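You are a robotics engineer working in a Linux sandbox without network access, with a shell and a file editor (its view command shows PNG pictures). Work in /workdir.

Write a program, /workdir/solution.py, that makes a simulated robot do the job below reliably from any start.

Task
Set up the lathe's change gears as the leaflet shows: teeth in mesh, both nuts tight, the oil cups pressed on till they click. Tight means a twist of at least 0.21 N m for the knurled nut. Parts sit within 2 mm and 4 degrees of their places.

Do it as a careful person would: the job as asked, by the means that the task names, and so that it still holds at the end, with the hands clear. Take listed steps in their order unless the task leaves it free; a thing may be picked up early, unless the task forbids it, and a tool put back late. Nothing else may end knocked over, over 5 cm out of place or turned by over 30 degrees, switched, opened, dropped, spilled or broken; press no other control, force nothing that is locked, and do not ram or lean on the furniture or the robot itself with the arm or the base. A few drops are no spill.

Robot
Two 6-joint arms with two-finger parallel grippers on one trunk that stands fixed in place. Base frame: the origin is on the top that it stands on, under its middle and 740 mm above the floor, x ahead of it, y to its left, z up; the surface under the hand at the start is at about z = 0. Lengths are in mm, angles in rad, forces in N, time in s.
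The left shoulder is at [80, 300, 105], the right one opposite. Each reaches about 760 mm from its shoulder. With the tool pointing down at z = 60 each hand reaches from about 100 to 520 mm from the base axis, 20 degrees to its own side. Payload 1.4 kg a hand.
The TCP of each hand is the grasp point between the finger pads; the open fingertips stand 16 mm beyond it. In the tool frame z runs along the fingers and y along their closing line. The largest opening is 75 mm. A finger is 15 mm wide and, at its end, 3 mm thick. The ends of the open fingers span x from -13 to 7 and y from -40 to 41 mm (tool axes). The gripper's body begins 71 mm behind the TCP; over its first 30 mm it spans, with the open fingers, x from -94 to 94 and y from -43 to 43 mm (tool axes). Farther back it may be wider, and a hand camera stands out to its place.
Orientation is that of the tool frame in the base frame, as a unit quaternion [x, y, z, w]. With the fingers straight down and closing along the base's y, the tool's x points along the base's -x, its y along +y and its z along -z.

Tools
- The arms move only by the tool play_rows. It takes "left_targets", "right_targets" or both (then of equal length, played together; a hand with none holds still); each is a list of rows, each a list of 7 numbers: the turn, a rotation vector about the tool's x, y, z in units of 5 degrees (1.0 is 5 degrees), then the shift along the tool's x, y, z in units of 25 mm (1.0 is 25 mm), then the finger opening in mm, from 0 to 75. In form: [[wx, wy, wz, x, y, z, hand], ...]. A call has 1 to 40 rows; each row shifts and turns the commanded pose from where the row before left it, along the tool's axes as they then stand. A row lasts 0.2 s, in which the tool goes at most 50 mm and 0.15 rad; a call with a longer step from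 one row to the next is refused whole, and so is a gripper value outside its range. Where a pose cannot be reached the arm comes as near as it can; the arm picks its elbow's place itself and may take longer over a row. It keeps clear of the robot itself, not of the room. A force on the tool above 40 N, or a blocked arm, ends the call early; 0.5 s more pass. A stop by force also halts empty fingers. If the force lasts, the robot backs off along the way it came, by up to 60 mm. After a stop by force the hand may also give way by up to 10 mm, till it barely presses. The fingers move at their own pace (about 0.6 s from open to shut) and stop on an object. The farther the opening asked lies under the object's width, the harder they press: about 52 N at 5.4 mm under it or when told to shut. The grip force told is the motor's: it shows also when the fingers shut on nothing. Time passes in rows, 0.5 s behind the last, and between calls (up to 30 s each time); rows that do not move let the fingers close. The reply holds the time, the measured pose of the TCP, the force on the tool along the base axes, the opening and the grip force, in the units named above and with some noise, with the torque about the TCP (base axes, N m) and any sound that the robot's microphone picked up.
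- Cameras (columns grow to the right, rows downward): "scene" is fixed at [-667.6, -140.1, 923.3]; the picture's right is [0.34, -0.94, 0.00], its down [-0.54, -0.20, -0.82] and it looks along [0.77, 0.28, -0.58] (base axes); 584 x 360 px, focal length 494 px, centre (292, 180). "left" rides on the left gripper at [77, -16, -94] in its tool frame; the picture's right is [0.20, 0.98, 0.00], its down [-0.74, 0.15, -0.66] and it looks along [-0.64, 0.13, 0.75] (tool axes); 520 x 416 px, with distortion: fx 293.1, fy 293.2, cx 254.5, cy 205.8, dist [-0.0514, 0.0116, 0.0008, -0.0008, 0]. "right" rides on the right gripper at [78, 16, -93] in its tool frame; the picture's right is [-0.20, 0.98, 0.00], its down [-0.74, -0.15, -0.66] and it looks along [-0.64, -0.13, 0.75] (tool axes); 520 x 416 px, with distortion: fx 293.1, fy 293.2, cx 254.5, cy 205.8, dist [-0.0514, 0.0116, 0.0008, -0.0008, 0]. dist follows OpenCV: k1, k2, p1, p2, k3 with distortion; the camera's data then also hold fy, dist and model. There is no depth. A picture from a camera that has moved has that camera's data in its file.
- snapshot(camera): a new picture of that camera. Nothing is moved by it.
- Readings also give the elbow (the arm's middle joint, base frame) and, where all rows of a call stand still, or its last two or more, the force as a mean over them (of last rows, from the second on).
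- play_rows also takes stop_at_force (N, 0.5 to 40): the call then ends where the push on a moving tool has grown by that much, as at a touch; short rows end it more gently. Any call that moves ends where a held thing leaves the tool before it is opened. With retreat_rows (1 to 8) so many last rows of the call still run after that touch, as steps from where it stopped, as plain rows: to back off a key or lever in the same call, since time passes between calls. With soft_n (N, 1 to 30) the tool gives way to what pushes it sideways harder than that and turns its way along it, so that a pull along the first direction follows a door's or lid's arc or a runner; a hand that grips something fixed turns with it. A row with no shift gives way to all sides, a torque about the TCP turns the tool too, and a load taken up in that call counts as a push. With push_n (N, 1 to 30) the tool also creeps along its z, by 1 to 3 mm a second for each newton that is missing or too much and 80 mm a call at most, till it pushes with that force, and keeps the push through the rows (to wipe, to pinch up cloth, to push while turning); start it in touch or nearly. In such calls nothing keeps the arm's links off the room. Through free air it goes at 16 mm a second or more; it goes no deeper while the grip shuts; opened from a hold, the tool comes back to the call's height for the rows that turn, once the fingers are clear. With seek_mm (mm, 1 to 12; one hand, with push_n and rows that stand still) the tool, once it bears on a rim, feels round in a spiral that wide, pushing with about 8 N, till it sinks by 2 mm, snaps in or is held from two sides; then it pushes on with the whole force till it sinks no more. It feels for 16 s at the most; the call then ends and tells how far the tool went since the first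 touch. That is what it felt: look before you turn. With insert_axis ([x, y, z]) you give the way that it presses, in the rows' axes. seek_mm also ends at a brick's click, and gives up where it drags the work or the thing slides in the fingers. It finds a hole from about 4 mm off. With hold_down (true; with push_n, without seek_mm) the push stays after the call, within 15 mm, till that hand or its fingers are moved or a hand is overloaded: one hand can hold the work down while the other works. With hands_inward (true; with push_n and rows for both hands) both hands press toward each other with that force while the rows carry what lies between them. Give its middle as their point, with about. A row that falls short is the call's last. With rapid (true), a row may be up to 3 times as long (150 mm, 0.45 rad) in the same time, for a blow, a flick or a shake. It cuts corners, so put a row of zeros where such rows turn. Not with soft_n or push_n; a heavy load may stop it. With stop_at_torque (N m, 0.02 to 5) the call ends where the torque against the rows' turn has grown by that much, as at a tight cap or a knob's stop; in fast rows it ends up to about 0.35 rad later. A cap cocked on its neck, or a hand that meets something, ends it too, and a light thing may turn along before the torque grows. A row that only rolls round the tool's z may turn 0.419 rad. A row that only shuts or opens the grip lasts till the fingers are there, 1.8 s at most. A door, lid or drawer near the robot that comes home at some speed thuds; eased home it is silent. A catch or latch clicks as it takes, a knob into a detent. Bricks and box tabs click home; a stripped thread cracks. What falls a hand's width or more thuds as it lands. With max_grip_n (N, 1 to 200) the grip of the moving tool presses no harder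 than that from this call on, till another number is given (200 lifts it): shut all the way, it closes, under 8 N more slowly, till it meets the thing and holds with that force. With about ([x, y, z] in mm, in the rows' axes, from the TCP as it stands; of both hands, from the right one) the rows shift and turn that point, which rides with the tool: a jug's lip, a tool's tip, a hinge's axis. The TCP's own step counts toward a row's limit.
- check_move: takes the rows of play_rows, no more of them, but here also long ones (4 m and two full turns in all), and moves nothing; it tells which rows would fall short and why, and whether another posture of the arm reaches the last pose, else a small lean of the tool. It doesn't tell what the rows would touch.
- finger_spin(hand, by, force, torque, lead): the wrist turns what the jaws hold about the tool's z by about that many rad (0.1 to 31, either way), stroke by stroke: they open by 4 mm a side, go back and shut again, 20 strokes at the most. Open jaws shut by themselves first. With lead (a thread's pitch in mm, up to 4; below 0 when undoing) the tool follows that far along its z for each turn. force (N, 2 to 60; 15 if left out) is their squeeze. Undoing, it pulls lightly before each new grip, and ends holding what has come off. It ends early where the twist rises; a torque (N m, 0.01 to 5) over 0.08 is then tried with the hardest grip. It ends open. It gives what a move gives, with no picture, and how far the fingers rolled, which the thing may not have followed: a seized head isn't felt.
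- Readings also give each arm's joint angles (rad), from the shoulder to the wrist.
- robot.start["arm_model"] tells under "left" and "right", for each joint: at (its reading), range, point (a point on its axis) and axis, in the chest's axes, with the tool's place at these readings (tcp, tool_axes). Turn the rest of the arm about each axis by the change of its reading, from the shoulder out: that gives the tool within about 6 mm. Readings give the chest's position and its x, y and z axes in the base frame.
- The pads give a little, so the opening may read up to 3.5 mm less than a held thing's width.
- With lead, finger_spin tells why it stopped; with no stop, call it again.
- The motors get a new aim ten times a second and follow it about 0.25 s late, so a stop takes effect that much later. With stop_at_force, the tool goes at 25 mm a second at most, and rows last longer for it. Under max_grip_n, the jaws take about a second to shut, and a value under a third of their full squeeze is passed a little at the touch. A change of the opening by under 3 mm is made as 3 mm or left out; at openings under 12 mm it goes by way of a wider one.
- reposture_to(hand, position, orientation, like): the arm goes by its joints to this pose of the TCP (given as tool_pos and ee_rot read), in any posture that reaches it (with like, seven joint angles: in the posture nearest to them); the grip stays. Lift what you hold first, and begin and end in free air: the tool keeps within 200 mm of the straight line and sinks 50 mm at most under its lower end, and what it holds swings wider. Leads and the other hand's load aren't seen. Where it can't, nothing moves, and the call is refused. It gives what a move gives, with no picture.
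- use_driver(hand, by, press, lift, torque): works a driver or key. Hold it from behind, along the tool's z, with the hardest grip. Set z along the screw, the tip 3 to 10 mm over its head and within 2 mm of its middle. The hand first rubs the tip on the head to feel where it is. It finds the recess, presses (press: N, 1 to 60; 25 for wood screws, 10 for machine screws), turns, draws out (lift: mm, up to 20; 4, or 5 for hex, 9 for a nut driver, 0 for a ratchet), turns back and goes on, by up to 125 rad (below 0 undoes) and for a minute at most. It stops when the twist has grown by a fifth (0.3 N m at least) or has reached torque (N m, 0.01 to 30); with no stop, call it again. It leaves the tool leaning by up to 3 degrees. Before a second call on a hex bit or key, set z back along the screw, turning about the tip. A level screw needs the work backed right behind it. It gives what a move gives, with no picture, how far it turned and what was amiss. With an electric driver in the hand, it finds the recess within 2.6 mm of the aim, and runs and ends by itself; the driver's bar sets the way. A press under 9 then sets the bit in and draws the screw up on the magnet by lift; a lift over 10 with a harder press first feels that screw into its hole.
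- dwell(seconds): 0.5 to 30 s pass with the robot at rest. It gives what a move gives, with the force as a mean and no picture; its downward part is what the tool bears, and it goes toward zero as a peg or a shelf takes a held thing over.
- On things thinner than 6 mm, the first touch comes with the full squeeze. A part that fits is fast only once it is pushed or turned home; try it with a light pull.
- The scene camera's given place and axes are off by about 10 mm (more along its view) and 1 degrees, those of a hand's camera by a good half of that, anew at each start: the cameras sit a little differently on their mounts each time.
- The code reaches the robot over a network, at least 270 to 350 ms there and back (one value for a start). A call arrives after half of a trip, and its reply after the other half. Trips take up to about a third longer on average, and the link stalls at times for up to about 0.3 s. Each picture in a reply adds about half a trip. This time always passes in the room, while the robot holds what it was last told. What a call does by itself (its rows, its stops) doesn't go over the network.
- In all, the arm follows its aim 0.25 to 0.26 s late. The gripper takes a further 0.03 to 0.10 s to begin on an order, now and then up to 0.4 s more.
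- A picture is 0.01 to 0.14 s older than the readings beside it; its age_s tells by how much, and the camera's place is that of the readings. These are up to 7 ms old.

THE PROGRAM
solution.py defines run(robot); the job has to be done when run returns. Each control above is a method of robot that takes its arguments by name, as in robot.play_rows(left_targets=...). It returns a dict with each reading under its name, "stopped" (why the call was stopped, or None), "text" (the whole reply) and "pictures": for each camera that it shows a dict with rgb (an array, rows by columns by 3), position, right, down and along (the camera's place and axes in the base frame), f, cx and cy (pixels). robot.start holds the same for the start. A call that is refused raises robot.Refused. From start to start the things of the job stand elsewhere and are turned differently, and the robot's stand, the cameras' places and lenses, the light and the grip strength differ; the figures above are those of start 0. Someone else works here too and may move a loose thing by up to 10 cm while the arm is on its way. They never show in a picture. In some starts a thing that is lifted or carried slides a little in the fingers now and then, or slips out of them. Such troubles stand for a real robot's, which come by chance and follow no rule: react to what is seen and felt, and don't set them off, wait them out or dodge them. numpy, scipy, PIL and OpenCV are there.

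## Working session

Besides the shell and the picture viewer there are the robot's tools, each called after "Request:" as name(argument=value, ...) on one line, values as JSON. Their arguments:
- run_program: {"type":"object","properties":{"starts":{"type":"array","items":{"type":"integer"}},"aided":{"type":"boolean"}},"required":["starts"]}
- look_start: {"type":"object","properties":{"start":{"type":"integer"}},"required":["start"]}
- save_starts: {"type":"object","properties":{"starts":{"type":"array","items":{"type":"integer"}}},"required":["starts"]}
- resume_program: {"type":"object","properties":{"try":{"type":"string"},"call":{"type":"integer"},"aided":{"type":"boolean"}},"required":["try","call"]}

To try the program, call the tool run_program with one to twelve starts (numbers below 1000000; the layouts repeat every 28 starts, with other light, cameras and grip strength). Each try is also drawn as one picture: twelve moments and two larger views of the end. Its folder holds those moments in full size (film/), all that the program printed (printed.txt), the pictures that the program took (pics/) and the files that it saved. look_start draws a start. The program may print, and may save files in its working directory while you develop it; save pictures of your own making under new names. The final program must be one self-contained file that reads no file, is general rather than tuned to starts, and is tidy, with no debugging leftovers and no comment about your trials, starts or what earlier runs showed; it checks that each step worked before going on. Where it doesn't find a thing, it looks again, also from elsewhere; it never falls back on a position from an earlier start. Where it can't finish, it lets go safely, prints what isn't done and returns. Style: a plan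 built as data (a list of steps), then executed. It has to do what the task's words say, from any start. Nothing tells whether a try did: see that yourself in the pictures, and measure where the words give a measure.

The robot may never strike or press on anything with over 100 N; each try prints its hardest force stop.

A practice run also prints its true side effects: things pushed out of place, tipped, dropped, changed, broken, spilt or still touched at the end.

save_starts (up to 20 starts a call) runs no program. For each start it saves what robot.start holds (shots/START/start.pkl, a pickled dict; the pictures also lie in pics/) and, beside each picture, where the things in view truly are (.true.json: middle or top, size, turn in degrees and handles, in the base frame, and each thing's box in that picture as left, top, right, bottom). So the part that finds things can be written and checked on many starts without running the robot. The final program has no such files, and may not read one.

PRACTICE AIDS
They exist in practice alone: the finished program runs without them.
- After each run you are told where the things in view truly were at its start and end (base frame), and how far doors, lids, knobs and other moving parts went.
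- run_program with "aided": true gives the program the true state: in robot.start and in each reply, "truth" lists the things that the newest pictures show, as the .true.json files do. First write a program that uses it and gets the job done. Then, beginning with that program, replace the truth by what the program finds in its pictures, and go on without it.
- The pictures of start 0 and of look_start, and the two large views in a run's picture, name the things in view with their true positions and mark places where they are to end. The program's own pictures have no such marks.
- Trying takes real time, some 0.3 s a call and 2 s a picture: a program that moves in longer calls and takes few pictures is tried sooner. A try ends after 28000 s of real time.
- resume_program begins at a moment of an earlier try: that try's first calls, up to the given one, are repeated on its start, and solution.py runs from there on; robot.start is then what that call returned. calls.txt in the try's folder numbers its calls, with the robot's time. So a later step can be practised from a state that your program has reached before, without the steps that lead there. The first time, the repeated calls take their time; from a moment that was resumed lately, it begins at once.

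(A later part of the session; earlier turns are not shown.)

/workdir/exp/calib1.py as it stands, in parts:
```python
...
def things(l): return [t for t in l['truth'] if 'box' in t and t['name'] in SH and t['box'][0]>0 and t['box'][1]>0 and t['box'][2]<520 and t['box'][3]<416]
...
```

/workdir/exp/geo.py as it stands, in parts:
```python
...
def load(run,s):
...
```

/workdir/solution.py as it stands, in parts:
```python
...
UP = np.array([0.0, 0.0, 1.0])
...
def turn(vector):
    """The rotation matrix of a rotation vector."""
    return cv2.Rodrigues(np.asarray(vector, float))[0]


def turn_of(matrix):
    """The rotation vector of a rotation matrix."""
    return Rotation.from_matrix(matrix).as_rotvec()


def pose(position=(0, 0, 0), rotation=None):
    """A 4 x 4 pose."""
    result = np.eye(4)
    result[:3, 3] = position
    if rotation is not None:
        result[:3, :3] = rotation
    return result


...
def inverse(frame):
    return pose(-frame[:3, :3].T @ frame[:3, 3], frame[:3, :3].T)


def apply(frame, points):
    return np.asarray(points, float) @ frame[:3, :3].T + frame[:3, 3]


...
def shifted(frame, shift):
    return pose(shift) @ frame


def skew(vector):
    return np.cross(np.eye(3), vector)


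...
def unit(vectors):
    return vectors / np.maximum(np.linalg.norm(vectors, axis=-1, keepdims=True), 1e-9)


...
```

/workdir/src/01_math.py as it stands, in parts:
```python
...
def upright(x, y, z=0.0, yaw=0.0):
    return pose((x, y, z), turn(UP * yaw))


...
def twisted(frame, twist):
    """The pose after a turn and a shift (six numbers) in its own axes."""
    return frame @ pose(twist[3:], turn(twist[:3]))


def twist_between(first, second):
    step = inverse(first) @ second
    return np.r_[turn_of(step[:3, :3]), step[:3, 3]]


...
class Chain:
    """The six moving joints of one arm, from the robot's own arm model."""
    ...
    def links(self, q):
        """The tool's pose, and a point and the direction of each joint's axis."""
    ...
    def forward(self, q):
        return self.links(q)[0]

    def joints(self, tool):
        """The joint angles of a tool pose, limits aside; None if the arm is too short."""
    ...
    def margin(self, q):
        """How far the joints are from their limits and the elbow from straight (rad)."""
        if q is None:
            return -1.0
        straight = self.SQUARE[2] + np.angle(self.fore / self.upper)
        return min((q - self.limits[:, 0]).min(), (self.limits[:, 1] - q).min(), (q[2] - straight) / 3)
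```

View /workdir/view/a.png

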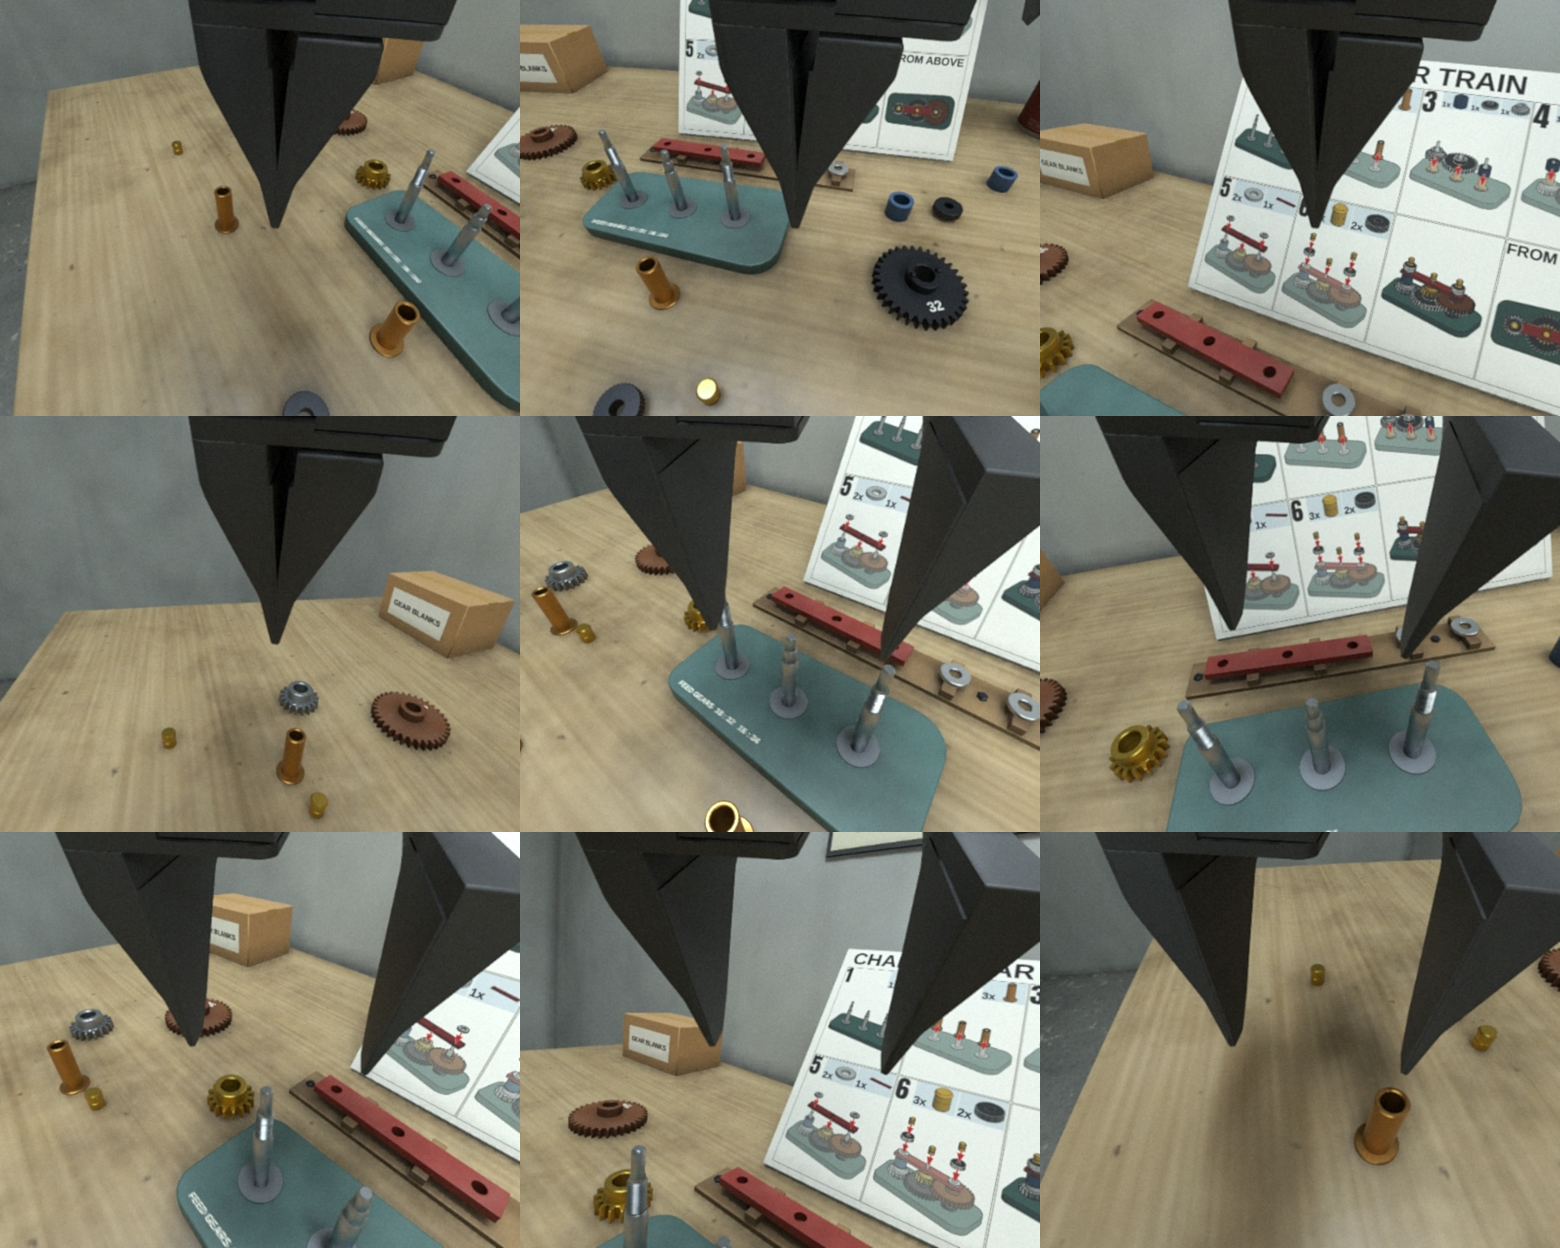

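```bash
cd /workdir && mkdir -p dev && cat > src/02_kit.py <<'E'


# ---------------------------------------------------------------- the things

@dataclass(frozen=True)
class Kind:
    """The shape of one sort of thing, standing on z = 0 (mm)."""
    name: str
    colour: str
    rounds: tuple = ()      # upright cylinders: x, radius, bottom, top, bore radius
    slab: tuple = ()        # half length, half width, corner radius, bottom, top
    teeth: int = 0          # cut into the first of the rounds
    grip: tuple = ()        # width between the pads, lowest height for the fingertips
    mass: float = 0.02      # kg

    @property
    def height(self):
        return max([top for _, _, _, top, _ in self.rounds] + list(self.slab[4:]))

    @property
    def radius(self):
        return float(np.hypot(*self.slab[:2])) if self.slab else self.rounds[0][1]

    @property
    def middle(self):
        return UP * (self.slab[4] if self.slab else self.height / 2)


MODULE = 2.5
STUDS = {"A": -70.5, "B": -7.5, "C": 55.5}
SEAT = 18.5


def gear(name, colour, teeth, face, mass):
    rounds = (0, (teeth + 2) * MODULE / 2, 0, face, 0), (0, 15, face, 23.7, 9)
    return Kind(name, colour, rounds, teeth=teeth, grip=(30, face + 2), mass=mass)


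def stud(x, neck, top):
    return ((x, 15.5, 16.6, SEAT, 0), (x, 5.95, SEAT, 70.4, 0),
            (x, 4.87, 70.4, neck, 0), (x, 3.45, neck, top, 0))


PLATE = Kind("gear plate", "teal", stud(STUDS["A"], 90.3, 105.4) + stud(STUDS["B"], 80.2, 91.1)
             + stud(STUDS["C"], 90.3, 105.4), slab=(112.1, 56, 21, 4.4, 16.6))
BUSHING = Kind("bushing", "bronze", ((0, 13.6, 0, 3.3, 0), (0, 8.86, 3.3, 50.5, 6.2)), grip=(17.7, 28), mass=0.06)
STEEL = gear("steel gear", "steel", 18, 12.5, 0.18)
IRON = gear("iron gear", "black", 32, 13.0, 0.5)
BRASS = gear("brass gear", "brass", 16, 12.5, 0.16)
FIBER = gear("fiber gear", "fiber", 34, 12.8, 0.11)
SPACER = Kind("spacer", "blue", ((0, 13.75, 0, 23.4, 9),), grip=(27.5, 7))
BAR = Kind("tie bar", "red", tuple((x, 5.1, 8, 8, 5.1) for x in (-63, 0, 63)),
           slab=(80, 12, 0, 0, 8), grip=(24, -1), mass=0.2)
WASHER = Kind("washer", "steel", ((0, 12.8, 0, 4, 5.25),), grip=(25.6, -1.5))
NUT = Kind("knurled nut", "black", ((0, 15.8, 0, 13.8, 5.15),), grip=(31.6, 3), mass=0.06)
CUP = Kind("oil cup", "brass", ((0, 6.85, 0, 17.5, 0),), grip=(13.7, 6))


def ring(x, radius, z, angles):
    """Points of a level circle, with its direction at each."""
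    cos, sin = np.cos(angles), np.sin(angles)
    return np.c_[x + radius * cos, radius * sin, z + 0 * cos], np.c_[-sin, cos, 0 * cos]


def stroke(start, end, count):
    """Points of a straight edge, with its direction at each."""
    start, end = np.asarray(start, float), np.asarray(end, float)
    along = (np.arange(count)[:, None] + 0.5) / count
    return start + (end - start) * along, np.tile(unit(end - start), (count, 1))


def slab_corners(slab, z):
    length, width, radius = slab[:3]
    angles = np.linspace(0, np.pi / 2, 5)
    return np.vstack([ring(0, radius, z, angles + k * np.pi / 2)[0] + [i * (length - radius), j * (width - radius), 0]
                      for k, (i, j) in enumerate(((1, 1), (-1, 1), (-1, -1), (1, -1)))])


def tooth_edges(kind):
    """The flanks and tips of the teeth round the upper face; a tooth points along x."""
    _, tip, _, face, _ = kind.rounds[0]
    middles = np.arange(kind.teeth) * 2 * np.pi / kind.teeth
    edges = [ring(0, tip, face, middles)]
    for side in (1, -1):
        points, across = ring(0, tip - MODULE, face, middles + side * 0.47 * np.pi / kind.teeth)
        edges.append((points, unit(points * [1, 1, 0]) * 0.94 - side * across * 0.34))
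    return edges


def outline(kind, eye, teeth):
    """Points and directions of the edges that may show from an eye given in the thing's own frame."""
    edges = tooth_edges(kind) if teeth and kind.teeth else []
    for x, radius, bottom, top, bore in kind.rounds[bool(kind.teeth):]:
        facing = np.arctan2(eye[1], eye[0] - x)
        angles = facing + np.linspace(0, 2 * np.pi, 24 if radius > 6 or bore else 10, endpoint=False)
        end = top if eye[2] > (top + bottom) / 2 else bottom
        edges.append(ring(x, radius, end, angles))
        if 0 < bore < radius:
            edges.append(ring(x, bore, end, angles))
        if top - bottom > 3:
            edges.append(ring(x, radius, top + bottom - end, angles))
        if top - bottom > 5:
            half = np.arccos(min(0.99, radius / np.hypot(eye[0] - x, eye[1])))
            for foot in ring(x, radius, 0, facing + np.array([half, -half]))[0]:
                edges.append(stroke(foot + UP * bottom, foot + UP * top, int(min(3 + (top - bottom) / 4, 10))))
    for z in kind.slab[3:]:
        corners = slab_corners(kind.slab, z)
        for start, end in zip(corners, np.roll(corners, -1, axis=0)):
            length = np.linalg.norm(end - start)
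            if length > 1:
                edges.append(stroke(start, end, int(np.clip(length / 5, 1, 26))))
    return np.vstack([e[0] for e in edges]), np.vstack([e[1] for e in edges])


def solids(kind):
    """Clouds of points whose hulls make up the thing."""
    angles = np.linspace(0, 2 * np.pi, 16, endpoint=False)
    clouds = [np.vstack([slab_corners(kind.slab, z) for z in kind.slab[3:]])] if kind.slab else []
    for number, (x, radius, bottom, top, _) in enumerate(() if kind.slab else kind.rounds):
        radius -= 1.5 * bool(kind.teeth and not number)
        clouds.append(np.vstack([ring(x, radius, z, angles)[0] for z in (bottom, top)]))
    return clouds


def crossing(starts, ways, low, high):
    """The stretch of each ray (0 at its start, 1 at its end) that lies between two levels."""
    ways = np.where(np.abs(ways) < 1e-6, 1e-6, ways)
    first, second = (low - starts) / ways, (high - starts) / ways
    return np.maximum(np.minimum(first, second), 0), np.minimum(np.maximum(first, second), 1)


def hides(kind, frame, points, eye, slack):
    """Which points the thing hides from the eye, when grown by slack."""
    starts, eye = apply(inverse(frame), points), apply(inverse(frame), eye)
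    ways, hidden = eye - starts, np.zeros(len(points), bool)
    for number, (x, radius, bottom, top, _) in enumerate(kind.rounds):
        radius -= 2.25 * MODULE * bool(kind.teeth and not number and slack < 0)
        enter, leave = crossing(starts[:, 2], ways[:, 2], bottom - min(slack, 0), top + slack)
        flat, level = starts[:, :2] - [x, 0], ways[:, :2]
        nearest = np.clip(-(flat * level).sum(1) / ((level ** 2).sum(1) + 1e-9), enter, leave)
        hidden |= (leave > enter) & (top > bottom) & (
            np.linalg.norm(flat + nearest[:, None] * level, axis=1) < radius + slack)
    if kind.slab:
        length, width, radius, bottom, top = kind.slab
        enter, leave = crossing(starts[:, 2], ways[:, 2], bottom - min(slack, 0), top + slack)
        for share in np.linspace(0, 1, 5):
            flat = starts[:, :2] + (enter + share * (leave - enter))[:, None] * ways[:, :2]
            beyond = np.abs(flat) - [length - radius, width - radius]
            outside = np.linalg.norm(np.maximum(beyond, 0), axis=1) + np.minimum(beyond.max(1), 0) - radius
            hidden |= (leave > enter) & (outside < slack)
    return hidden
E
cat > src/03_picture.py <<'E'


# ---------------------------------------------------------------- pictures

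# Ranges of log(red / green), log(blue / green) and log brightness, each less that of the wooden top.
COLOURS = {
    "teal": ((-2, -0.27), (0.08, 0.4), (-1.6, 0.5)),
    "blue": ((-2, -0.18), (0.4, 2), (-2, 0.5)),
    "red": ((0.45, 3), (-0.1, 0.6), (-2, 0.5)),
    "fiber": ((0.14, 0.65), (-0.17, 0.35), (-2.2, 0.3)),
    "bronze": ((0.14, 0.8), (-3, -0.2), (-2.2, 1)),
    "brass": ((-0.14, 0.24), (-3, -0.22), (-2, 1)),
    "steel": ((-0.3, -0.05), (0.13, 0.5), (-1.1, 1.5)),
    "black": ((-0.35, 0.02), (0.1, 0.6), (-4, -0.55)),
}


def tints(rgb):
    logs = np.log(cv2.GaussianBlur(rgb.astype(np.float32), (0, 0), 1.0) + 6)
    return np.dstack([logs[..., 0] - logs[..., 1], logs[..., 2] - logs[..., 1], logs.mean(2)])


def camera_of(data):
    """The pose that a picture reports for its camera."""
    axes = np.array([data["right"], data["down"], data["along"]]).T
    return pose(data["position"], Rotation.from_matrix(axes).as_matrix())


class Picture:
    """One picture, with the place of its camera and a mask of what is not hidden by the hand."""

    def __init__(self, data, camera):
        self.rgb, self.camera = np.asarray(data["rgb"]), camera
        self.focal = np.array([data["f"], data.get("fy", data["f"])])
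        self.centre = np.array([data["cx"], data["cy"]])
        self.dist = np.array(data.get("dist", np.zeros(5)), float)
        self.clear = np.ones(self.rgb.shape[:2], bool)
        self.tints, self.wood, self.stains = tints(self.rgb), np.zeros(3), {}
        root = np.sqrt(self.rgb.astype(np.float32) + 4) * 22
        self.sharp, self.soft = (cv2.GaussianBlur(root, (0, 0), blur) for blur in (0.6, 1.2))

    @property
    def eye(self):
        return self.camera[:3, 3]

    def depth(self, points):
        return (points - self.eye) @ self.camera[:3, 2]

    def project(self, points):
        local = (np.atleast_2d(points) - self.eye) @ self.camera[:3, :3]
        x, y = np.clip(local[:, :2] / np.maximum(local[:, 2:], 1), -2.5, 2.5).T
        k1, k2, p1, p2 = self.dist[:4]
        square = x * x + y * y
        scale = 1 + k1 * square + k2 * square ** 2
        return np.c_[x * scale + 2 * p1 * x * y + p2 * (square + 2 * x * x),
                     y * scale + 2 * p2 * x * y + p1 * (square + 2 * y * y)] * self.focal + self.centre

    def on_level(self, pixels, z):
        """Where the rays of these pixels meet a level plane; far off if they do not."""
        flat = (np.atleast_2d(pixels) - self.centre) / self.focal
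        flat = cv2.undistortPoints(flat[None].astype(np.float64), np.eye(3), self.dist).reshape(-1, 2)
        rays = np.c_[flat, np.ones(len(flat))] @ self.camera[:3, :3].T
        return self.eye + rays * ((z - self.eye[2]) / np.minimum(rays[:, 2], -1e-3))[:, None]

    def shows(self, points, border=4):
        column, row = np.round(self.project(points)).astype(int).T
        height, width = self.clear.shape
        inside = ((np.minimum(column, row) >= border) & (column < width - border) & (row < height - border)
                  & (self.depth(np.atleast_2d(points)) > 30))
        inside[inside] = self.clear[row[inside], column[inside]]
        return inside

    def cover(self, clouds, grow):
        """Masks the hulls of clouds of points."""
        mask = np.zeros(self.clear.shape, np.uint8)
        for cloud in clouds:
            if (self.depth(cloud) > 10).all():
                cv2.fillConvexPoly(mask, cv2.convexHull(np.round(self.project(cloud)).astype(np.int32)), 1)
        self.clear &= cv2.dilate(mask, np.ones((2 * grow + 1,) * 2, np.uint8)) == 0

    def stain(self, colour):
        """How well each pixel agrees with a colour, from 0 to 1."""
        if colour not in self.stains:
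            agreement = np.ones(self.clear.shape, np.float32)
            for values, (low, high), soft in zip(np.moveaxis(self.tints - self.wood, 2, 0),
                                                 COLOURS[colour], (0.08, 0.1, 0.3)):
                agreement *= np.clip(np.minimum(values - low, high - values) / soft + 0.5, 0, 1)
            self.stains[colour] = agreement
        return self.stains[colour]

    def edges(self, pixels, normals, reach, brighter=False):
        """The offset along each normal of the most likely edge, and whether there is one."""
        span = np.ceil(reach.max()) + 1
        steps = np.arange(-span, span + 0.1, 0.5)
        places = (pixels[:, None] + steps[None, :, None] * normals[:, None]).astype(np.float32)
        values = cv2.remap(self.sharp if span < 8 else self.soft, places[..., 0], places[..., 1],
                           cv2.INTER_LINEAR, borderMode=cv2.BORDER_REPLICATE)
        change = values[:, 2:] - values[:, :-2]
        slope = np.maximum(change.sum(2), 0) / np.sqrt(3) if brighter else np.linalg.norm(change, axis=2)
        peak = (slope[:, 1:-1] >= slope[:, 2:]) & (slope[:, 1:-1] > slope[:, :-2])
        merit = np.sqrt(slope[:, 1:-1]) * peak * np.exp(-(steps[2:-2] / reach[:, None]) ** 2)
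        best, each = merit.argmax(1) + 1, np.arange(len(pixels))
        before, at, after = (slope[each, best + k] for k in (-1, 0, 1))
        offset = steps[best + 1] + np.clip(0.25 * (before - after) / np.minimum(before - 2 * at + after, -1e-6), -0.5, 0.5)
        return offset, (at > 6) & peak.any(1) & (np.abs(offset) < reach + 0.5)


def match(picture, kind, frame, reach):
    """Slides a thing's silhouette over the pixels of its colour: the best score, and the frame there."""
    clouds = [apply(frame, cloud) for cloud in solids(kind)]
    if min(picture.depth(cloud).min() for cloud in clouds) < 20:
        return 0.0, frame
    hulls = [picture.project(cloud) for cloud in clouds]
    low, high = np.vstack(hulls).min(0), np.vstack(hulls).max(0)
    scale = min(1.0, 48 / (high - low).max())
    rim = int(np.clip(0.14 * (high - low).min() * scale, 2, 5))
    corner = np.floor(low - (rim + 1) / scale)
    size = np.ceil((high - corner) * scale).astype(int) + rim + 2
    inside = np.zeros(size[::-1], np.uint8)
    for hull in hulls:
        cv2.fillConvexPoly(inside, cv2.convexHull(np.round((hull - corner) * scale * 8).astype(np.int32)), 1, shift=3)
    around = cv2.dilate(inside, cv2.getStructuringElement(cv2.MORPH_ELLIPSE, (2 * rim + 1,) * 2)) - inside
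    room = int(reach * scale * picture.focal[0] / picture.depth(frame[:3, 3])) + 2
    window = np.c_[np.eye(2) * scale, room - corner * scale]
    clear = cv2.warpAffine(picture.clear.astype(np.float32), window, tuple(size + 2 * room))
    stain = cv2.warpAffine(picture.stain(kind.colour), window, tuple(size + 2 * room)) * clear
    inner, outer = (cv2.matchTemplate(stain, part, cv2.TM_CCORR)
                    / np.maximum(cv2.matchTemplate(clear, part, cv2.TM_CCORR), share * part.sum())
                    for part, share in ((inside.astype(np.float32), 0.7), (around.astype(np.float32), 0.3)))
    _, score, _, best = cv2.minMaxLoc(inner - outer)
    middle = apply(frame, kind.middle)
    pixel = picture.project(middle) + (np.array(best) - room) / scale
    return score, shifted(frame, picture.on_level(pixel, middle[2])[0] - middle)


def nudged(frame, twist):
    """The frame after a turn about its origin and a shift, both in the base's axes."""
    return pose(frame[:3, 3] + twist[3:], turn(twist[:3]) @ frame[:3, :3])


def nudge_between(first, second):
    return np.r_[turn_of(second[:3, :3] @ first[:3, :3].T), second[:3, 3] - first[:3, 3]]


@dataclass
class Fit:
    """Where a picture shows a thing, how surely, and what share of its edges were found."""
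    frame: np.ndarray
    information: np.ndarray
    pull: np.ndarray
    quality: float
    count: int


def fit_edges(picture, edges_of, frame, spread, reaches, brighter=False):
    """Moves a frame, within its spread, until its edges lie on those of the picture."""
    start, stiffness = frame, np.linalg.inv(spread)
    for reach in reaches:
        points, directions = edges_of(frame)
        if len(points) < 6:
            return Fit(start, np.zeros((6, 6)), np.zeros(6), 0.0, 0)
        pixels = picture.project(points)
        along = unit(picture.project(points + 0.1 * directions) - pixels)
        normals = np.c_[along[:, 1], -along[:, 0]]
        slopes = np.column_stack([((picture.project(points + 0.1 * axis) - pixels) * normals).sum(1) * 10
                                  for axis in np.eye(3)])
        slopes = np.c_[np.cross(points - frame[:3, 3], slopes), slopes]
        offsets, found = picture.edges(pixels, normals, np.full(len(points), float(reach)), brighter)
        step, drift = np.zeros(6), nudge_between(start, frame)
        for width in (reach / 2, reach / 3, reach / 4):
            weights = found / (1 + ((offsets - slopes @ step) / width) ** 2) / (0.7 + reach / 5) ** 2
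            information = slopes.T @ (weights[:, None] * slopes)
            step = np.linalg.solve(information + stiffness, slopes.T @ (weights * offsets) - stiffness @ drift)
        frame = nudged(frame, step)
    left = offsets - slopes @ step
    return Fit(frame, information, slopes.T @ (weights * left), np.mean(found & (np.abs(left) < 0.7)), len(points))


def fit_thing(picture, kind, frame, spread, reaches, others=(), teeth=False):
    """Fits a thing's outline, less what it, the hand and the others (kind, frame) hide."""
    def edges_of(frame):
        points, directions = outline(kind, apply(inverse(frame), picture.eye), teeth)
        points, directions = apply(frame, points), directions @ frame[:3, :3].T
        shown = picture.shows(points) & ~hides(kind, frame, points, picture.eye, -0.1)
        for other, place in others:
            shown[shown] = ~hides(other, place, points[shown], picture.eye, 1.0)
        return points[shown], directions[shown]
    return fit_edges(picture, edges_of, frame, spread, reaches)


def spread_of(lean, yaw, level, height):
    return np.diag(np.array([lean, lean, yaw, level, level, height]) ** 2)


# ---------------------------------------------------------------- the hand in its own camera

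FINGER = np.array([(8.2, 2.3, 15.8), (9.1, 6.7, -12.9), (10, 20.7, -48.8), (10, 24, -75), (-46, 0, -75),
                   (-46.3, 1.4, -35.6), (-5.9, -0.3, 14.1), (6.5, 0, 16.2)])
FINGER_EDGES = ((0, 1, 10), (1, 2, 12), (7, 0, 2), (5, 6, 16), (6, 7, 4))


def finger_corners(gap, side):
    return (FINGER + [0, gap / 2, 0]) * [1, side, 1]


def find_mount(picture, gap):
    """The camera's pose in the frame of the fingers, from a picture whose camera is given in that frame."""
    def edges_of(frame):
        edges = []
        for side, (first, last, count) in itertools.product((1, -1), FINGER_EDGES):
            start, end = finger_corners(gap, side)[[first, last][::side]]
            edges.append(stroke(0.88 * start + 0.12 * end, 0.12 * start + 0.88 * end, count))
        return apply(frame, np.vstack([e[0] for e in edges])), np.vstack([e[1] for e in edges]) @ frame[:3, :3].T
    lever = np.block([[np.eye(3), np.zeros((3, 3))], [skew(picture.eye), np.eye(3)]])
    spread = lever @ spread_of(0.02, 0.02, 12, 12) @ lever.T
    starts = [np.zeros(3)] + [picture.camera[:3, axis] * 8 * way for axis in (0, 1) for way in (1, -1)]
    best = max((fit_edges(picture, edges_of, pose(start), spread, (30, 20, 12, 8, 5, 3, 2, 2), brighter=True)
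                for start in starts), key=lambda fit: fit.quality)
    return inverse(best.frame) @ picture.camera, best.quality


def mask_hand(picture, tool, gap):
    corners = [apply(tool, finger_corners(gap, side)) for side in (1, -1)]
    picture.cover([finger[part] for finger in corners for part in ([0, 1, 5, 6, 7], [1, 2, 3, 4, 5])], grow=3)
    picture.clear[picture.clear.shape[0] * 5 // 6:] = False
E
cat > build.py <<'E'
import glob,sys
parts=sorted(glob.glob('/workdir/src/*.py'))
text=''.join(open(p).read() for p in parts)
open('/workdir/lib.py','w').write(text)
open('/workdir/solution.py','w').write(text+''.join('\n\n'+open(p).read() for p in sys.argv[1:]))
print(len(text.splitlines()),'lines')
E
cp solution.py exp/servo_test.py; python build.py && cat > exp/t_mount.py <<'E'
import sys;sys.path.insert(0,'/workdir')
from lib import *
import pickle,time
np.set_printoptions(suppress=True,precision=2,linewidth=200)
V,MM=pickle.load(open('exp/fing.pkl','rb'))
for s in list(range(32))+[56,57]:
    st=pickle.load(open(f'shots/{s}/start.pkl','rb'));o=[]
    for sd in('left','right'):
        d=st['pictures'][sd];T=pose(st[sd+'_tool_pos'],Rotation.from_quat(st[sd+'_ee_rot']).as_matrix())
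        M0=inverse(T)@camera_of(d);p=Picture(d,M0);t=time.time();M,q=find_mount(p,st[sd+'_finger_gap'])
        n=nudge_between(M0,M);o.append(f"{q:.2f} {np.degrees(n[:3])} {n[3:]} d{np.linalg.norm(n[3:]-MM[(s,sd)][3:]):.1f}")
    print(s,' | '.join(o))
print(time.time()-t)
E
python exp/t_mount.py
```

```text
526 lines
0 0.95 [ 0.64 -0.41  0.21] [-3.31  1.08  7.26] d1.0 | 1.00 [-0.1  -0.2  -1.26] [-6.69  1.3   5.14] d0.2
1 0.93 [ 0.46 -0.37  0.22] [3.19 0.5  4.19] d0.6 | 1.00 [-0.01 -0.47 -0.19] [-2.55 -0.54 -2.22] d0.2
2 0.99 [ 0.16 -0.48 -0.56] [1.41 2.96 4.8 ] d0.7 | 1.00 [ 0.09 -0.51 -0.78] [-3.38  0.35  4.95] d0.4
3 1.00 [0.09 0.95 0.03] [5.45 4.25 5.72] d1.8 | 0.99 [-0.21  0.44  0.35] [ 4.2  -6.89 -1.77] d0.5
4 0.93 [ 0.47 -0.   -0.21] [ 2.46  4.61 -0.6 ] d0.6 | 1.00 [-0.59  0.16 -0.05] [ 3.61 -5.39 13.21] d0.2
5 0.99 [ 0.3  -0.1   0.11] [ 1.17  4.93 -1.38] d1.0 | 0.99 [-1.   -0.34 -0.28] [-1.37  2.26  5.3 ] d0.5
6 0.98 [0.08 0.3  0.39] [ 4.81 -4.27  1.17] d0.4 | 0.94 [-0.68  0.   -0.14] [-0.99 -1.42 -0.26] d0.4
7 0.99 [ 0.74  0.25 -0.07] [2.26 2.48 7.71] d0.6 | 0.94 [-0.6  -0.14 -0.35] [ 5.93 -1.33  3.29] d0.6
8 0.98 [-0.09  0.35 -0.04] [ 4.62  2.7  -2.25] d0.8 | 1.00 [-0.8   0.01 -0.29] [ 10.59   4.88 -11.4 ] d2.0
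9 0.95 [ 0.43  0.6  -0.08] [ 7.11  3.04 -5.56] d0.8 | 0.95 [ 0.19 -0.02  0.09] [-2.67 -3.81 10.25] d0.6
10 1.00 [ 0.4   0.72 -0.32] [ 7.89 -0.49 -9.22] d0.8 | 1.00 [ 0.26 -0.2  -0.24] [ 2.53 -1.56  4.52] d0.3
11 0.94 [-0.14 -0.02 -0.02] [-3.42 10.11  2.86] d1.0 | 0.99 [-0.04  0.24 -0.72] [-3.73 -5.62  9.3 ] d0.5
12 0.93 [0.63 0.13 0.56] [  6.73 -10.68  -3.4 ] d0.8 | 1.00 [-0.06  0.31 -0.31] [  9.07  -1.04 -13.81] d2.0
13 0.98 [ 0.43 -0.14 -0.07] [-0.9   6.09 -4.39] d0.6 | 0.85 [-0.55 -0.29 -0.3 ] [4.04 1.14 0.69] d0.5
14 0.99 [ 0.26 -0.22 -0.26] [ 3.79  1.73 -1.07] d0.6 | 1.00 [-0.54 -0.   -0.28] [-3.94 -2.58  1.3 ] d0.4
15 0.99 [-0.29 -0.32  0.16] [-2.5   5.81  5.74] d1.1 | 0.99 [-0.65 -0.13  0.19] [ 2.35 -2.43  1.49] d0.3
16 1.00 [ 0.51 -0.21  0.08] [-6.34  0.16  7.93] d0.5 | 0.98 [ 0.03 -0.32 -0.11] [ 2.27 -0.89  8.44] d0.5
17 1.00 [ 0.42 -0.02 -0.3 ] [ 7.07  0.86 -5.31] d0.8 | 0.99 [-0.54 -0.03 -0.38] [4.93 0.15 8.63] d69.3
18 0.95 [-0.47  0.47  0.33] [ 4.75  2.55 -2.81] d0.3 | 1.00 [-0.88  0.25 -0.67] [ 1.14  7.05 -0.09] d0.2
19 0.90 [0.62 0.77 0.43] [3.48 3.77 5.44] d0.9 | 1.00 [-0.11 -0.39 -0.62] [ 5.45 -0.14 -3.22] d0.3
20 0.92 [ 0.2  -0.55 -0.33] [ 1.19 -1.82 -0.93] d1.3 | 1.00 [ 0.08 -0.28 -0.05] [ 2.11 -4.43  5.6 ] d0.5
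21 0.97 [0.35 0.36 0.38] [-2.26  0.33  2.46] d0.6 | 0.99 [-0.41 -0.01  0.05] [-2.64 -5.52 -7.39] d2.4
22 1.00 [0.3  0.01 0.46] [ 3.43 -0.02 -6.07] d0.9 | 1.00 [0.73 0.37 0.09] [ 3.76 -3.63  1.82] d0.5
23 0.97 [ 0.73 -0.22  0.02] [-2.61  1.37  2.96] d0.8 | 0.98 [-0.42  0.03 -0.34] [ 8.35 -6.78 -3.22] d0.5
24 0.99 [ 0.53  0.15 -0.26] [-5.15  0.59  8.95] d0.3 | 0.97 [-0.93  0.02 -0.77] [-1.93  3.15 -1.1 ] d0.2
25 0.98 [-0.03 -0.25  0.29] [-2.75  2.71  7.21] d0.6 | 0.99 [-1.02 -0.11 -0.66] [-1.7  -3.05 10.58] d0.4
26 0.97 [0.47 0.18 0.01] [-2.47 -1.58  6.8 ] d0.8 | 0.95 [-0.17 -0.46 -0.01] [-6.86 -6.71  6.03] d0.3
27 0.95 [ 0.1  -0.32 -0.42] [ 0.7  -1.95  5.9 ] d0.8 | 0.97 [-0.16 -0.46 -0.3 ] [-2.06  2.09  1.5 ] d0.6
28 0.98 [-0.12  0.26  0.77] [-3.16 -3.11 -2.69] d1.1 | 1.00 [-0.47  0.41 -0.46] [-0.5  -1.96 -3.49] d0.4
29 0.93 [ 0.53 -0.65 -0.23] [ 1.75 -2.21 -1.87] d1.0 | 0.99 [-0.61 -0.24 -0.32] [-1.9   4.32 -6.33] d0.3
30 0.99 [ 0.06  0.72 -0.37] [-0.28 -2.59 -0.2 ] d0.9 | 1.00 [-0.12  0.07 -0.59] [ 7.42 -1.56 -9.01] d0.4
31 0.98 [ 0.39 -0.04 -0.18] [11.56 -0.33 -6.38] d0.6 | 1.00 [-0.21  0.37 -0.31] [-2.63 -7.92  8.12] d0.4
56 0.94 [-0.2   0.19 -0.17] [ 4.04 -1.31 -4.11] d0.4 | 0.98 [-0.82 -0.35 -0.31] [0.78 3.89 0.65] d0.5
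57 0.92 [-0.27  0.14  0.26] [ 2.59 -4.51  1.59] d0.8 | 0.98 [-0.08 -0.33 -0.49] [ 2.11 -1.49  0.26] d0.3
0.04067087173461914
```

```bash
cd /workdir && cat > src/04_belief.py <<'E'


# ---------------------------------------------------------------- what is believed

class Belief:
    """One Kalman filter over the errors of both arms and the places of all things."""

    def __init__(self):
        self.mean, self.spread = np.zeros(0), np.zeros((0, 0))

    def add(self, sigmas):
        slot = slice(len(self.mean), len(self.mean) + len(sigmas))
        self.mean, self.spread = np.pad(self.mean, (0, len(sigmas))), np.pad(self.spread, (0, len(sigmas)))
        self.forget(slot, sigmas)
        return slot

    def forget(self, slot, sigmas):
        self.mean[slot] = self.spread[slot] = self.spread[:, slot] = 0
        self.spread[slot, slot] = np.diag(np.square(sigmas))

    def learn(self, slopes, noise, information, pull):
        shared = self.spread @ slopes.T
        gain = shared @ np.linalg.inv(np.eye(len(pull)) + information @ (slopes @ shared + noise))
        self.mean += gain @ pull
        self.spread -= gain @ information @ shared.T
        self.spread = (self.spread + self.spread.T) / 2


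class Thing:
    """A thing on the table, in a hand or on the plate."""

    RESTING = (0.003, 0.003, 0.2, 20, 20, 0.3)

    def __init__(self, belief, kind, frame):
        self.belief, self.kind, self.anchor = belief, kind, frame
        self.slot = belief.add(self.RESTING)

    @property
    def frame(self):
        return nudged(self.anchor, self.belief.mean[self.slot])

    def put(self, frame, sigmas=RESTING):
        self.anchor = frame
        self.belief.forget(self.slot, sigmas)
E
cat > src/05_arm.py <<'E'


# ---------------------------------------------------------------- one arm

class Failure(Exception):
    """A step did not work."""


class Arm:
    """An arm with its camera: where it truly is, and how to move it there."""

    DEAD_BAND = np.array([0.005, 0.015, 0.013, 0.013, 0.015, 0.014])
    FINEST = np.array([0.001, 0.002, 0.002, 0.002, 0.003, 0.005])
    PLAY = (0.002, 0.0025, 0.0025, 0.003, 0.003, 0.003)

    def __init__(self, robot, side, belief):
        self.robot, self.side, self.belief = robot, side, belief
        self.chain = Chain(robot.start["arm_model"][side], np.array(robot.start["chest position"]))
        self.offsets, self.play_slot = belief.add([0.03] * 6), belief.add(self.PLAY)
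        self.sag, self.load_sag = belief.add([0.003, 0.005, 0.02, 0.02]), belief.add([0.003, 0.004, 0.01, 0.01])
        self.stand, self.wrist = belief.add([0.015] * 3 + [4] * 3), belief.add([0.04] * 3 + [4] * 3)
        self.load, self.woods = 0.0, []
        self.read(robot.start)
        self.command, self.opening = self.q.copy(), min(self.gap, 75.0)
        self.told_mount = inverse(self.chain.forward(self.q)) @ camera_of(robot.start["pictures"][side])
        self.mount = self.told_mount

    def read(self, reply):
        told = pose(reply[self.side + "_tool_pos"], Rotation.from_quat(reply[self.side + "_ee_rot"]).as_matrix())
        q = self.chain.joints(told)
        self.q = np.array(reply[self.side + "_joint angles"])[Chain.MOVING] if q is None else q
        self.gap, self.force = reply[self.side + "_finger_gap"], np.array(reply[self.side + "_wrist_force"])
        self.reply = reply

    # ---- where it truly is

    def torques(self, q):
        """What the arm's own weight and its load put on joints two to five (N m)."""
        tool, points, axes = self.chain.links(q)
        middles = np.array([points[1] + points[2], points[2] + points[3], 2 * points[4], points[5] + tool[:3, 3]]) / 2
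        levers = np.cross(np.vstack([middles, tool[:3, 3]])[None] - points[1:5, None], UP * -0.0098)
        moments = np.einsum("jmk,jk->jm", levers, axes[1:5])
        carried = np.array([[1, 1, 0.5, 0.8], [0, 1, 0.5, 0.8], [0, 0, 0.5, 0.8], [0, 0, 0, 0.8]])
        return (moments[:, :4] * carried).sum(1), moments[:, 4] * self.load

    def bend(self, q):
        mean, (own, load) = self.belief.mean, self.torques(q)
        return mean[self.offsets] + np.r_[0, mean[self.sag] * own + mean[self.load_sag] * load, 0]

    def footing(self):
        foot = pose(self.chain.base)
        return twisted(foot, self.belief.mean[self.stand]) @ inverse(foot)

    def tool_at(self, q):
        return self.footing() @ twisted(self.chain.forward(q + self.bend(q)), self.belief.mean[self.wrist])

    @property
    def tool(self):
        return self.tool_at(self.q + self.belief.mean[self.play_slot])

    def joints_for(self, tool):
        """The readings at which the fingers truly stand at this pose; None if out of reach."""
        flange = inverse(self.footing()) @ tool @ inverse(twisted(np.eye(4), self.belief.mean[self.wrist]))
        bent = self.chain.joints(flange)
        return None if bent is None else bent - self.bend(bent - self.belief.mean[self.offsets])

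    def slopes(self, origin):
        """How the hand's pose, taken about a point, changes with each number of the belief."""
        def screws(axes, points):
            return np.vstack([axes.T, np.cross(axes, origin - points).T])

        def body(frame):
            return np.hstack([screws(frame[:3, :3].T, frame[:3, 3]), np.vstack([np.zeros((3, 3)), frame[:3, :3]])])
        _, points, axes = self.chain.links(self.q + self.bend(self.q))
        joints, (own, load) = screws(axes, points), self.torques(self.q)
        slopes = np.zeros((6, len(self.belief.mean)))
        slopes[:, self.offsets] = slopes[:, self.play_slot] = joints
        slopes[:, self.sag], slopes[:, self.load_sag] = joints[:, 1:5] * own, joints[:, 1:5] * load
        slopes[:, self.stand], slopes[:, self.wrist] = body(pose(self.chain.base)), body(self.tool)
        return slopes

    # ---- its camera

    def picture(self):
        data = self.robot.snapshot(camera=self.side)["pictures"][self.side]
        q = self.chain.joints(camera_of(data) @ inverse(self.told_mount))
        self.q = self.q if q is None else q
        return self.develop(data)

    def develop(self, data):
        picture = Picture(data, self.tool @ self.mount)
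        mask_hand(picture, self.tool, self.gap)
        tint = picture.tints[::4, ::4][picture.clear[::4, ::4]]
        wooden = (tint[:, 0] > 0.02) & (tint[:, 0] < 0.3) & (tint[:, 1] < -0.1) & (tint[:, 1] > -0.5)
        if wooden.mean() > 0.2:
            self.woods.append(np.median(tint[wooden], axis=0))
        picture.wood = np.median(self.woods, axis=0) if self.woods else np.array([0.12, -0.24, 4.97])
        return picture

    # ---- moving

    def call(self, control, **arguments):
        self.read(getattr(self.robot, control)(**arguments))
        self.belief.forget(self.play_slot, self.PLAY)
        return self.reply

    def row(self, twist):
        return [float(value) for value in np.r_[twist[:3] / np.radians(5), twist[3:] / 25, self.opening]]

    def play(self, path, **options):
        """Commands one row for each set of joint angles; tells whether nothing stopped it."""
        for first in range(0, len(path), 40):
            tools = [self.chain.forward(q) for q in [self.command, *path[first:first + 40]]]
            rows = [self.row(twist_between(a, b)) for a, b in zip(tools, tools[1:])]
            self.command = np.array(path[first:first + 40][-1])
            if self.call("play_rows", **{self.side + "_targets": rows}, **options)["stopped"]:
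                self.resume()
                return False
        return True

    def resume(self):
        """Takes the command to be within the joints' dead band of the readings."""
        self.command = self.q + np.clip(self.command - self.q, -1.3 * self.DEAD_BAND, 1.3 * self.DEAD_BAND)

    def steps(self, stations, pace=30.0):
        """Rows' worth of joint angles from the command through the stations, at most pace mm each."""
        path = []
        for start, end in zip([self.command, *stations], stations):
            tools = [self.chain.forward(start + (end - start) * share) for share in np.linspace(0, 1, 5)]
            twists = np.array([twist_between(a, b) for a, b in zip(tools, tools[1:])]) * 4
            count = int(max(np.linalg.norm(twists[:, 3:], axis=1).max() / pace,
                            np.linalg.norm(twists[:, :3], axis=1).max() / min(0.12, pace / 150))) + 1
            path += [start + (end - start) * (k + 1) / count for k in range(count)]
        return path

    def leading(self, start, end):
        """The command that brings the joints from start to end against their friction."""
        return end + np.where(np.abs(end - start) > self.FINEST, np.sign(end - start) * 0.85 * self.DEAD_BAND,
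                              np.clip(self.command - self.q, -0.85 * self.DEAD_BAND, 0.85 * self.DEAD_BAND))

    def go(self, stations, pace=30.0, **options):
        """Moves through sets of joint angles."""
        self.resume()
        leads = [self.leading(a, b) for a, b in zip([self.q, *stations], stations)]
        return self.play(self.steps(leads, pace), **options)

    def reach(self, tool):
        q = self.joints_for(tool)
        if self.chain.margin(q) < 0.01:
            raise Failure(f"the {self.side} hand cannot reach {np.round(tool[:3, 3])}")
        return q

    def line(self, end, start=None):
        """Joint angles along a straight line of the hand."""
        start = self.tool if start is None else start
        twist = nudge_between(start, end)
        count = int(max(np.linalg.norm(twist[3:]) / 20, np.linalg.norm(twist[:3]) / 0.2)) + 1
        return [self.reach(nudged(start, twist * (k + 1) / count)) for k in range(count)]

    def settle(self, tool, within=1.0, tries=6):
        """Nudges the hand until it stands at a pose; returns what is left, in mm."""
        for attempt in range(tries + 1):
            miss = nudge_between(self.tool_at(self.q), tool)
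            left = np.linalg.norm(miss * [30, 30, 15, 1, 1, 0.5])
            if left < within * (1 + 0.1 * attempt) or attempt == tries:
                return left
            self.go([self.reach(tool)], pace=5.0)

    def grip(self, opening, **options):
        self.opening = float(np.clip(opening, 0, 75))
        self.play([self.command], **options)
E
cat > dev/common.py <<'E'
import pickle,time
np.set_printoptions(suppress=True,precision=1,linewidth=200)
NAMES={'gear plate':PLATE,'flanged bushing':BUSHING,'small steel gear':STEEL,'large iron gear':IRON,'small brass gear':BRASS,'large fiber gear':FIBER,'spacer':SPACER,'tie bar':BAR,'thick washer':WASHER,'knurled nut':NUT,'oil cup':CUP}
E
cat > exp/t_ekf.py <<'E'
import sys;sys.path.insert(0,'/workdir')
from lib import *
exec(open('/workdir/dev/common.py').read())
NOISE=spread_of(.002,.002,.2,.3)
def observe(arm,pic,th,others):
    fr=th.frame;H=-arm.slopes(fr[:3,3]);H[:,th.slot]=np.eye(6);S=H@arm.belief.spread@H.T+NOISE
    sig=np.sqrt(np.trace(S[3:,3:]));sc=1;g=fr
    if not pic.shows(apply(fr,th.kind.middle),-0+4)[0]: return None
    if sig>2.5:
        sc,g=match(pic,th.kind,fr,min(3*sig,40));sc,g=match(pic,th.kind,g,5)
        if sc<.3: return sc,0,0
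    big=th.kind.slab and sig>2.5
    f=fit_thing(pic,th.kind,g,S,(14,10,7,5,3,2,2) if big else (5,3,2,2),others)
    if f.quality>.5 and f.count>15:
        d=nudge_between(fr,f.frame);arm.belief.learn(H,NOISE,f.information,f.information@d+f.pull);pic.camera=arm.tool@arm.mount
    return sc,f.quality,np.linalg.norm(pic.project(fr[:3,3])-pic.project(th.frame[:3,3])),np.linalg.norm(f.frame[:3,3]-fr[:3,3])
class R: pass
for s in (0,3,13):
    r=R();r.start=pickle.load(open(f'shots/{s}/start.pkl','rb'));L=pickle.load(open(f'runs/006_start{s}/log.pkl','rb'));sd=L[0]['side']
    B=Belief();a=Arm(r,sd,B);a.mount,_=find_mount(Picture(r.start['pictures'][sd],a.told_mount),a.gap)
    tr={(t['name'],tuple(t['centre'])):t for l in L for t in l['truth'] if t['name'] in NAMES}
    TH=[Thing(B,NAMES[t['name']],upright(*t['centre'][:2],15 if t['name'] in('tie bar','thick washer') else 0,np.radians(t['yaw']))) for t in tr.values()]
    TH.sort(key=lambda t:t.kind is not PLATE);t0=time.time()
    for l in L[10:14]+L:
        a.read(l['rep']);B.forget(a.play_slot,a.PLAY);a.q=a.chain.joints(camera_of(l['pic'])@inverse(a.told_mount));p=a.develop(l['pic']);o=[]
        for th in TH:
            x=observe(a,p,th,[(u.kind,u.frame) for u in TH if u is not th and np.linalg.norm(u.frame[:3,3]-th.frame[:3,3])<200])
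            if x: o.append(th.kind.name[:3]+' '+(f'{x[1]:.2f}/{x[3]:.1f}' if len(x)>3 else f'NO{x[0]:.2f}'))
        if s==13: print(l['tag'],' '.join(o))
    print(s,time.time()-t0,p.wood,B.mean[a.offsets]*1e3,B.mean[a.stand]*[1e3,1e3,1e3,1,1,1],B.mean[a.wrist]*[1e3,1e3,1e3,1,1,1])
    P=TH[0];print([(t.kind.name[:3],np.round((inverse(P.frame)@t.frame)[:2,3]-(inverse(P.anchor)@t.anchor)[:2,3],1).tolist()) for t in TH[1:]])
E
python build.py && python exp/t_ekf.py
```

```text
741 lines
0 4.311476469039917 [ 0.2 -0.3  5. ] [ -0.8  10.1  -1.5  17.7  -4.4 -17. ] [  2.3 -14.7   0.2   1.1  -0.4  -0.4] [-1.4 -1.9 28.  -0.3  1.   1.4]
[('bus', [1.2, -1.7]), ('bus', [0.2, -0.8]), ('bus', [1.0, -0.6]), ('ste', [0.0, -1.8]), ('iro', [1.2, 1.3]), ('bra', [0.3, -0.8]), ('fib', [-0.2, -0.5]), ('spa', [0.7, 1.4]), ('spa', [-0.1, 2.5]), ('tie', [-0.4, 0.9]), ('was', [-0.1, 0.9]), ('was', [-0.6, 1.0]), ('knu', [1.2, 0.2]), ('knu', [-0.2, 2.2]), ('oil', [0.4, 2.9]), ('oil', [1.0, 0.2]), ('oil', [-0.5, -1.5])]
3 4.626743793487549 [ 0.1 -0.2  5. ] [  6.8  -0.2  -5.7 -20.7  21.7   0.6] [ 2.3 -9.6 -1.7 -3.   0.2  0. ] [ -1.5  -3.2 -33.   -0.5  -1.1   1.4]
[('bus', [-0.8, -1.0]), ('bus', [-1.5, -0.0]), ('bus', [0.1, 0.5]), ('ste', [-2.6, 0.3]), ('iro', [0.9, 0.5]), ('bra', [-0.1, 0.6]), ('fib', [-1.8, 1.2]), ('spa', [0.8, 0.4]), ('spa', [1.0, 0.9]), ('was', [0.0, 0.2]), ('was', [0.5, 0.3]), ('knu', [-0.3, -1.2]), ('knu', [0.4, -0.3]), ('oil', [-2.3, -0.6]), ('oil', [2.8, -2.9]), ('tie', [0.3, 0.3]), ('oil', [-1.9, -0.1])]
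plate gea 0.55/17.4 iro 0.63/19.2 spa 0.88/9.0 was 0.82/3.8 oil 0.71/7.8
plate gea 0.61/1.0 iro 0.41/7.4 spa 1.00/0.6 was 0.77/0.1
plate iro 0.54/5.4 spa 0.92/1.3 tie 0.94/1.5 was 0.80/0.2 was 0.70/6.5
plate iro 0.61/4.3 tie 0.88/2.0 was 0.80/0.5 was 0.80/0.4
near gea 0.59/9.9 bus 0.60/7.6 bus 0.80/8.7 ste 0.77/7.3 bra 0.70/7.1 fib 0.70/7.0 was 0.62/0.2 oil 0.79/7.1
near gea 0.58/1.2 bus 0.83/0.4 ste 0.58/0.3 iro 0.66/0.2 fib 0.76/0.5 spa 0.88/0.2 was 0.60/0.1 knu 0.85/8.1 oil 0.90/10.7 oil 0.76/0.5
near gea 0.65/2.1 bus 0.78/0.4 iro 0.62/0.7 spa 0.86/0.2 tie 0.93/0.3 was 0.67/0.1 knu 0.73/0.3 oil 0.71/0.2 spa NO0.28 knu 0.75/8.1
near gea 0.17/36.1 iro 0.61/6.0 spa 0.90/1.3 was 0.58/0.2 was 0.64/0.1 knu 0.93/0.4 oil 0.86/0.4 oil 0.78/0.3 knu 0.82/0.4
near spa 0.89/1.7 oil 0.86/0.3 knu 0.76/0.3
far spa 0.93/7.9
far iro 0.70/5.2 spa 0.99/2.3
far iro 0.63/2.3 was 0.87/1.0 was 0.80/0.1
far tie 0.97/1.5
far bus 0.72/9.7
plate gea 0.57/0.6 iro 0.62/0.4 spa 0.91/0.2 was 0.80/0.1 oil 0.73/0.1
plate gea 0.62/1.4 iro 0.48/0.7 spa 0.99/0.2 was 0.74/0.1
plate iro 0.58/1.1 spa 0.92/0.3 tie 0.94/0.3 was 0.79/0.0 was 0.69/0.1
plate iro 0.65/2.8 tie 0.95/0.4 was 0.77/0.2 was 0.75/0.1
plate gea 0.60/6.5 iro 0.55/0.5 tie 0.92/0.5 was 0.74/0.2 was 0.67/0.3 oil 0.82/0.8 oil 0.75/0.2
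plate gea 0.57/2.0 bus 0.62/2.6 fib 0.72/0.6 tie 0.97/0.3 was 0.85/0.2 was 0.74/0.2
plate gea 0.61/2.3 bus 0.88/0.5 ste 0.86/0.5 spa 0.84/0.7 was 0.84/0.1 was 0.80/0.1 knu 0.52/0.4 oil 0.80/0.5 spa 0.64/0.3
plate gea 0.54/0.8 bus 0.80/0.1 bus 0.66/0.5 ste 0.90/0.1 bra 0.71/0.3 tie 0.94/0.2 was 0.79/0.4
plate gea 0.64/1.8 tie 0.94/0.2 was 0.74/0.1 was 0.66/0.1
plate gea 0.62/0.6 spa 0.94/0.2 tie 0.92/0.1 was 0.72/0.0 was 0.70/0.0 oil 0.75/0.1
plate tie 0.96/0.5 was 0.72/0.3 was 0.79/0.3
plate iro 0.56/1.2 spa 0.86/0.5 was 0.75/0.4 was 0.75/0.1
plate iro 0.74/3.3 was 0.82/0.6 was 0.82/0.1
plate gea 0.56/1.7 bus 0.67/0.2 ste 0.59/0.3 fib 0.82/0.7 was 0.79/0.2 was 0.77/0.1 oil 0.84/0.1 oil 0.76/0.0
misc 
misc 
misc oil 0.61/0.7
misc spa 0.91/1.5
misc iro 0.78/5.6 was 0.72/1.6 spa 0.92/1.3 knu 0.76/1.1
misc spa 0.97/1.2
13 4.155486822128296 [ 0.1 -0.3  4.8] [-13.4  10.7 -10.5 -33.6 -85.7  35.7] [-14.7 -25.1  -3.4  -3.8  -4.   -0.7] [ 7.7 -6.9  2.6 -1.2  0.5  1.3]
[('bus', [-2.4, 1.7]), ('bus', [-1.4, -0.5]), ('bus', [-1.5, 2.4]), ('ste', [-0.8, -0.5]), ('iro', [2.7, -0.4]), ('bra', [-0.9, 0.8]), ('fib', [-1.0, 0.9]), ('spa', [0.5, -0.7]), ('tie', [0.4, 1.1]), ('was', [0.7, -0.2]), ('was', [1.1, -0.3]), ('knu', [-0.9, -1.4]), ('oil', [-1.9, 2.5]), ('oil', [0.9, -1.2]), ('oil', [-0.4, -0.7]), ('spa', [1.0, -2.4]), ('knu', [-0.7, -1.4])]
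```

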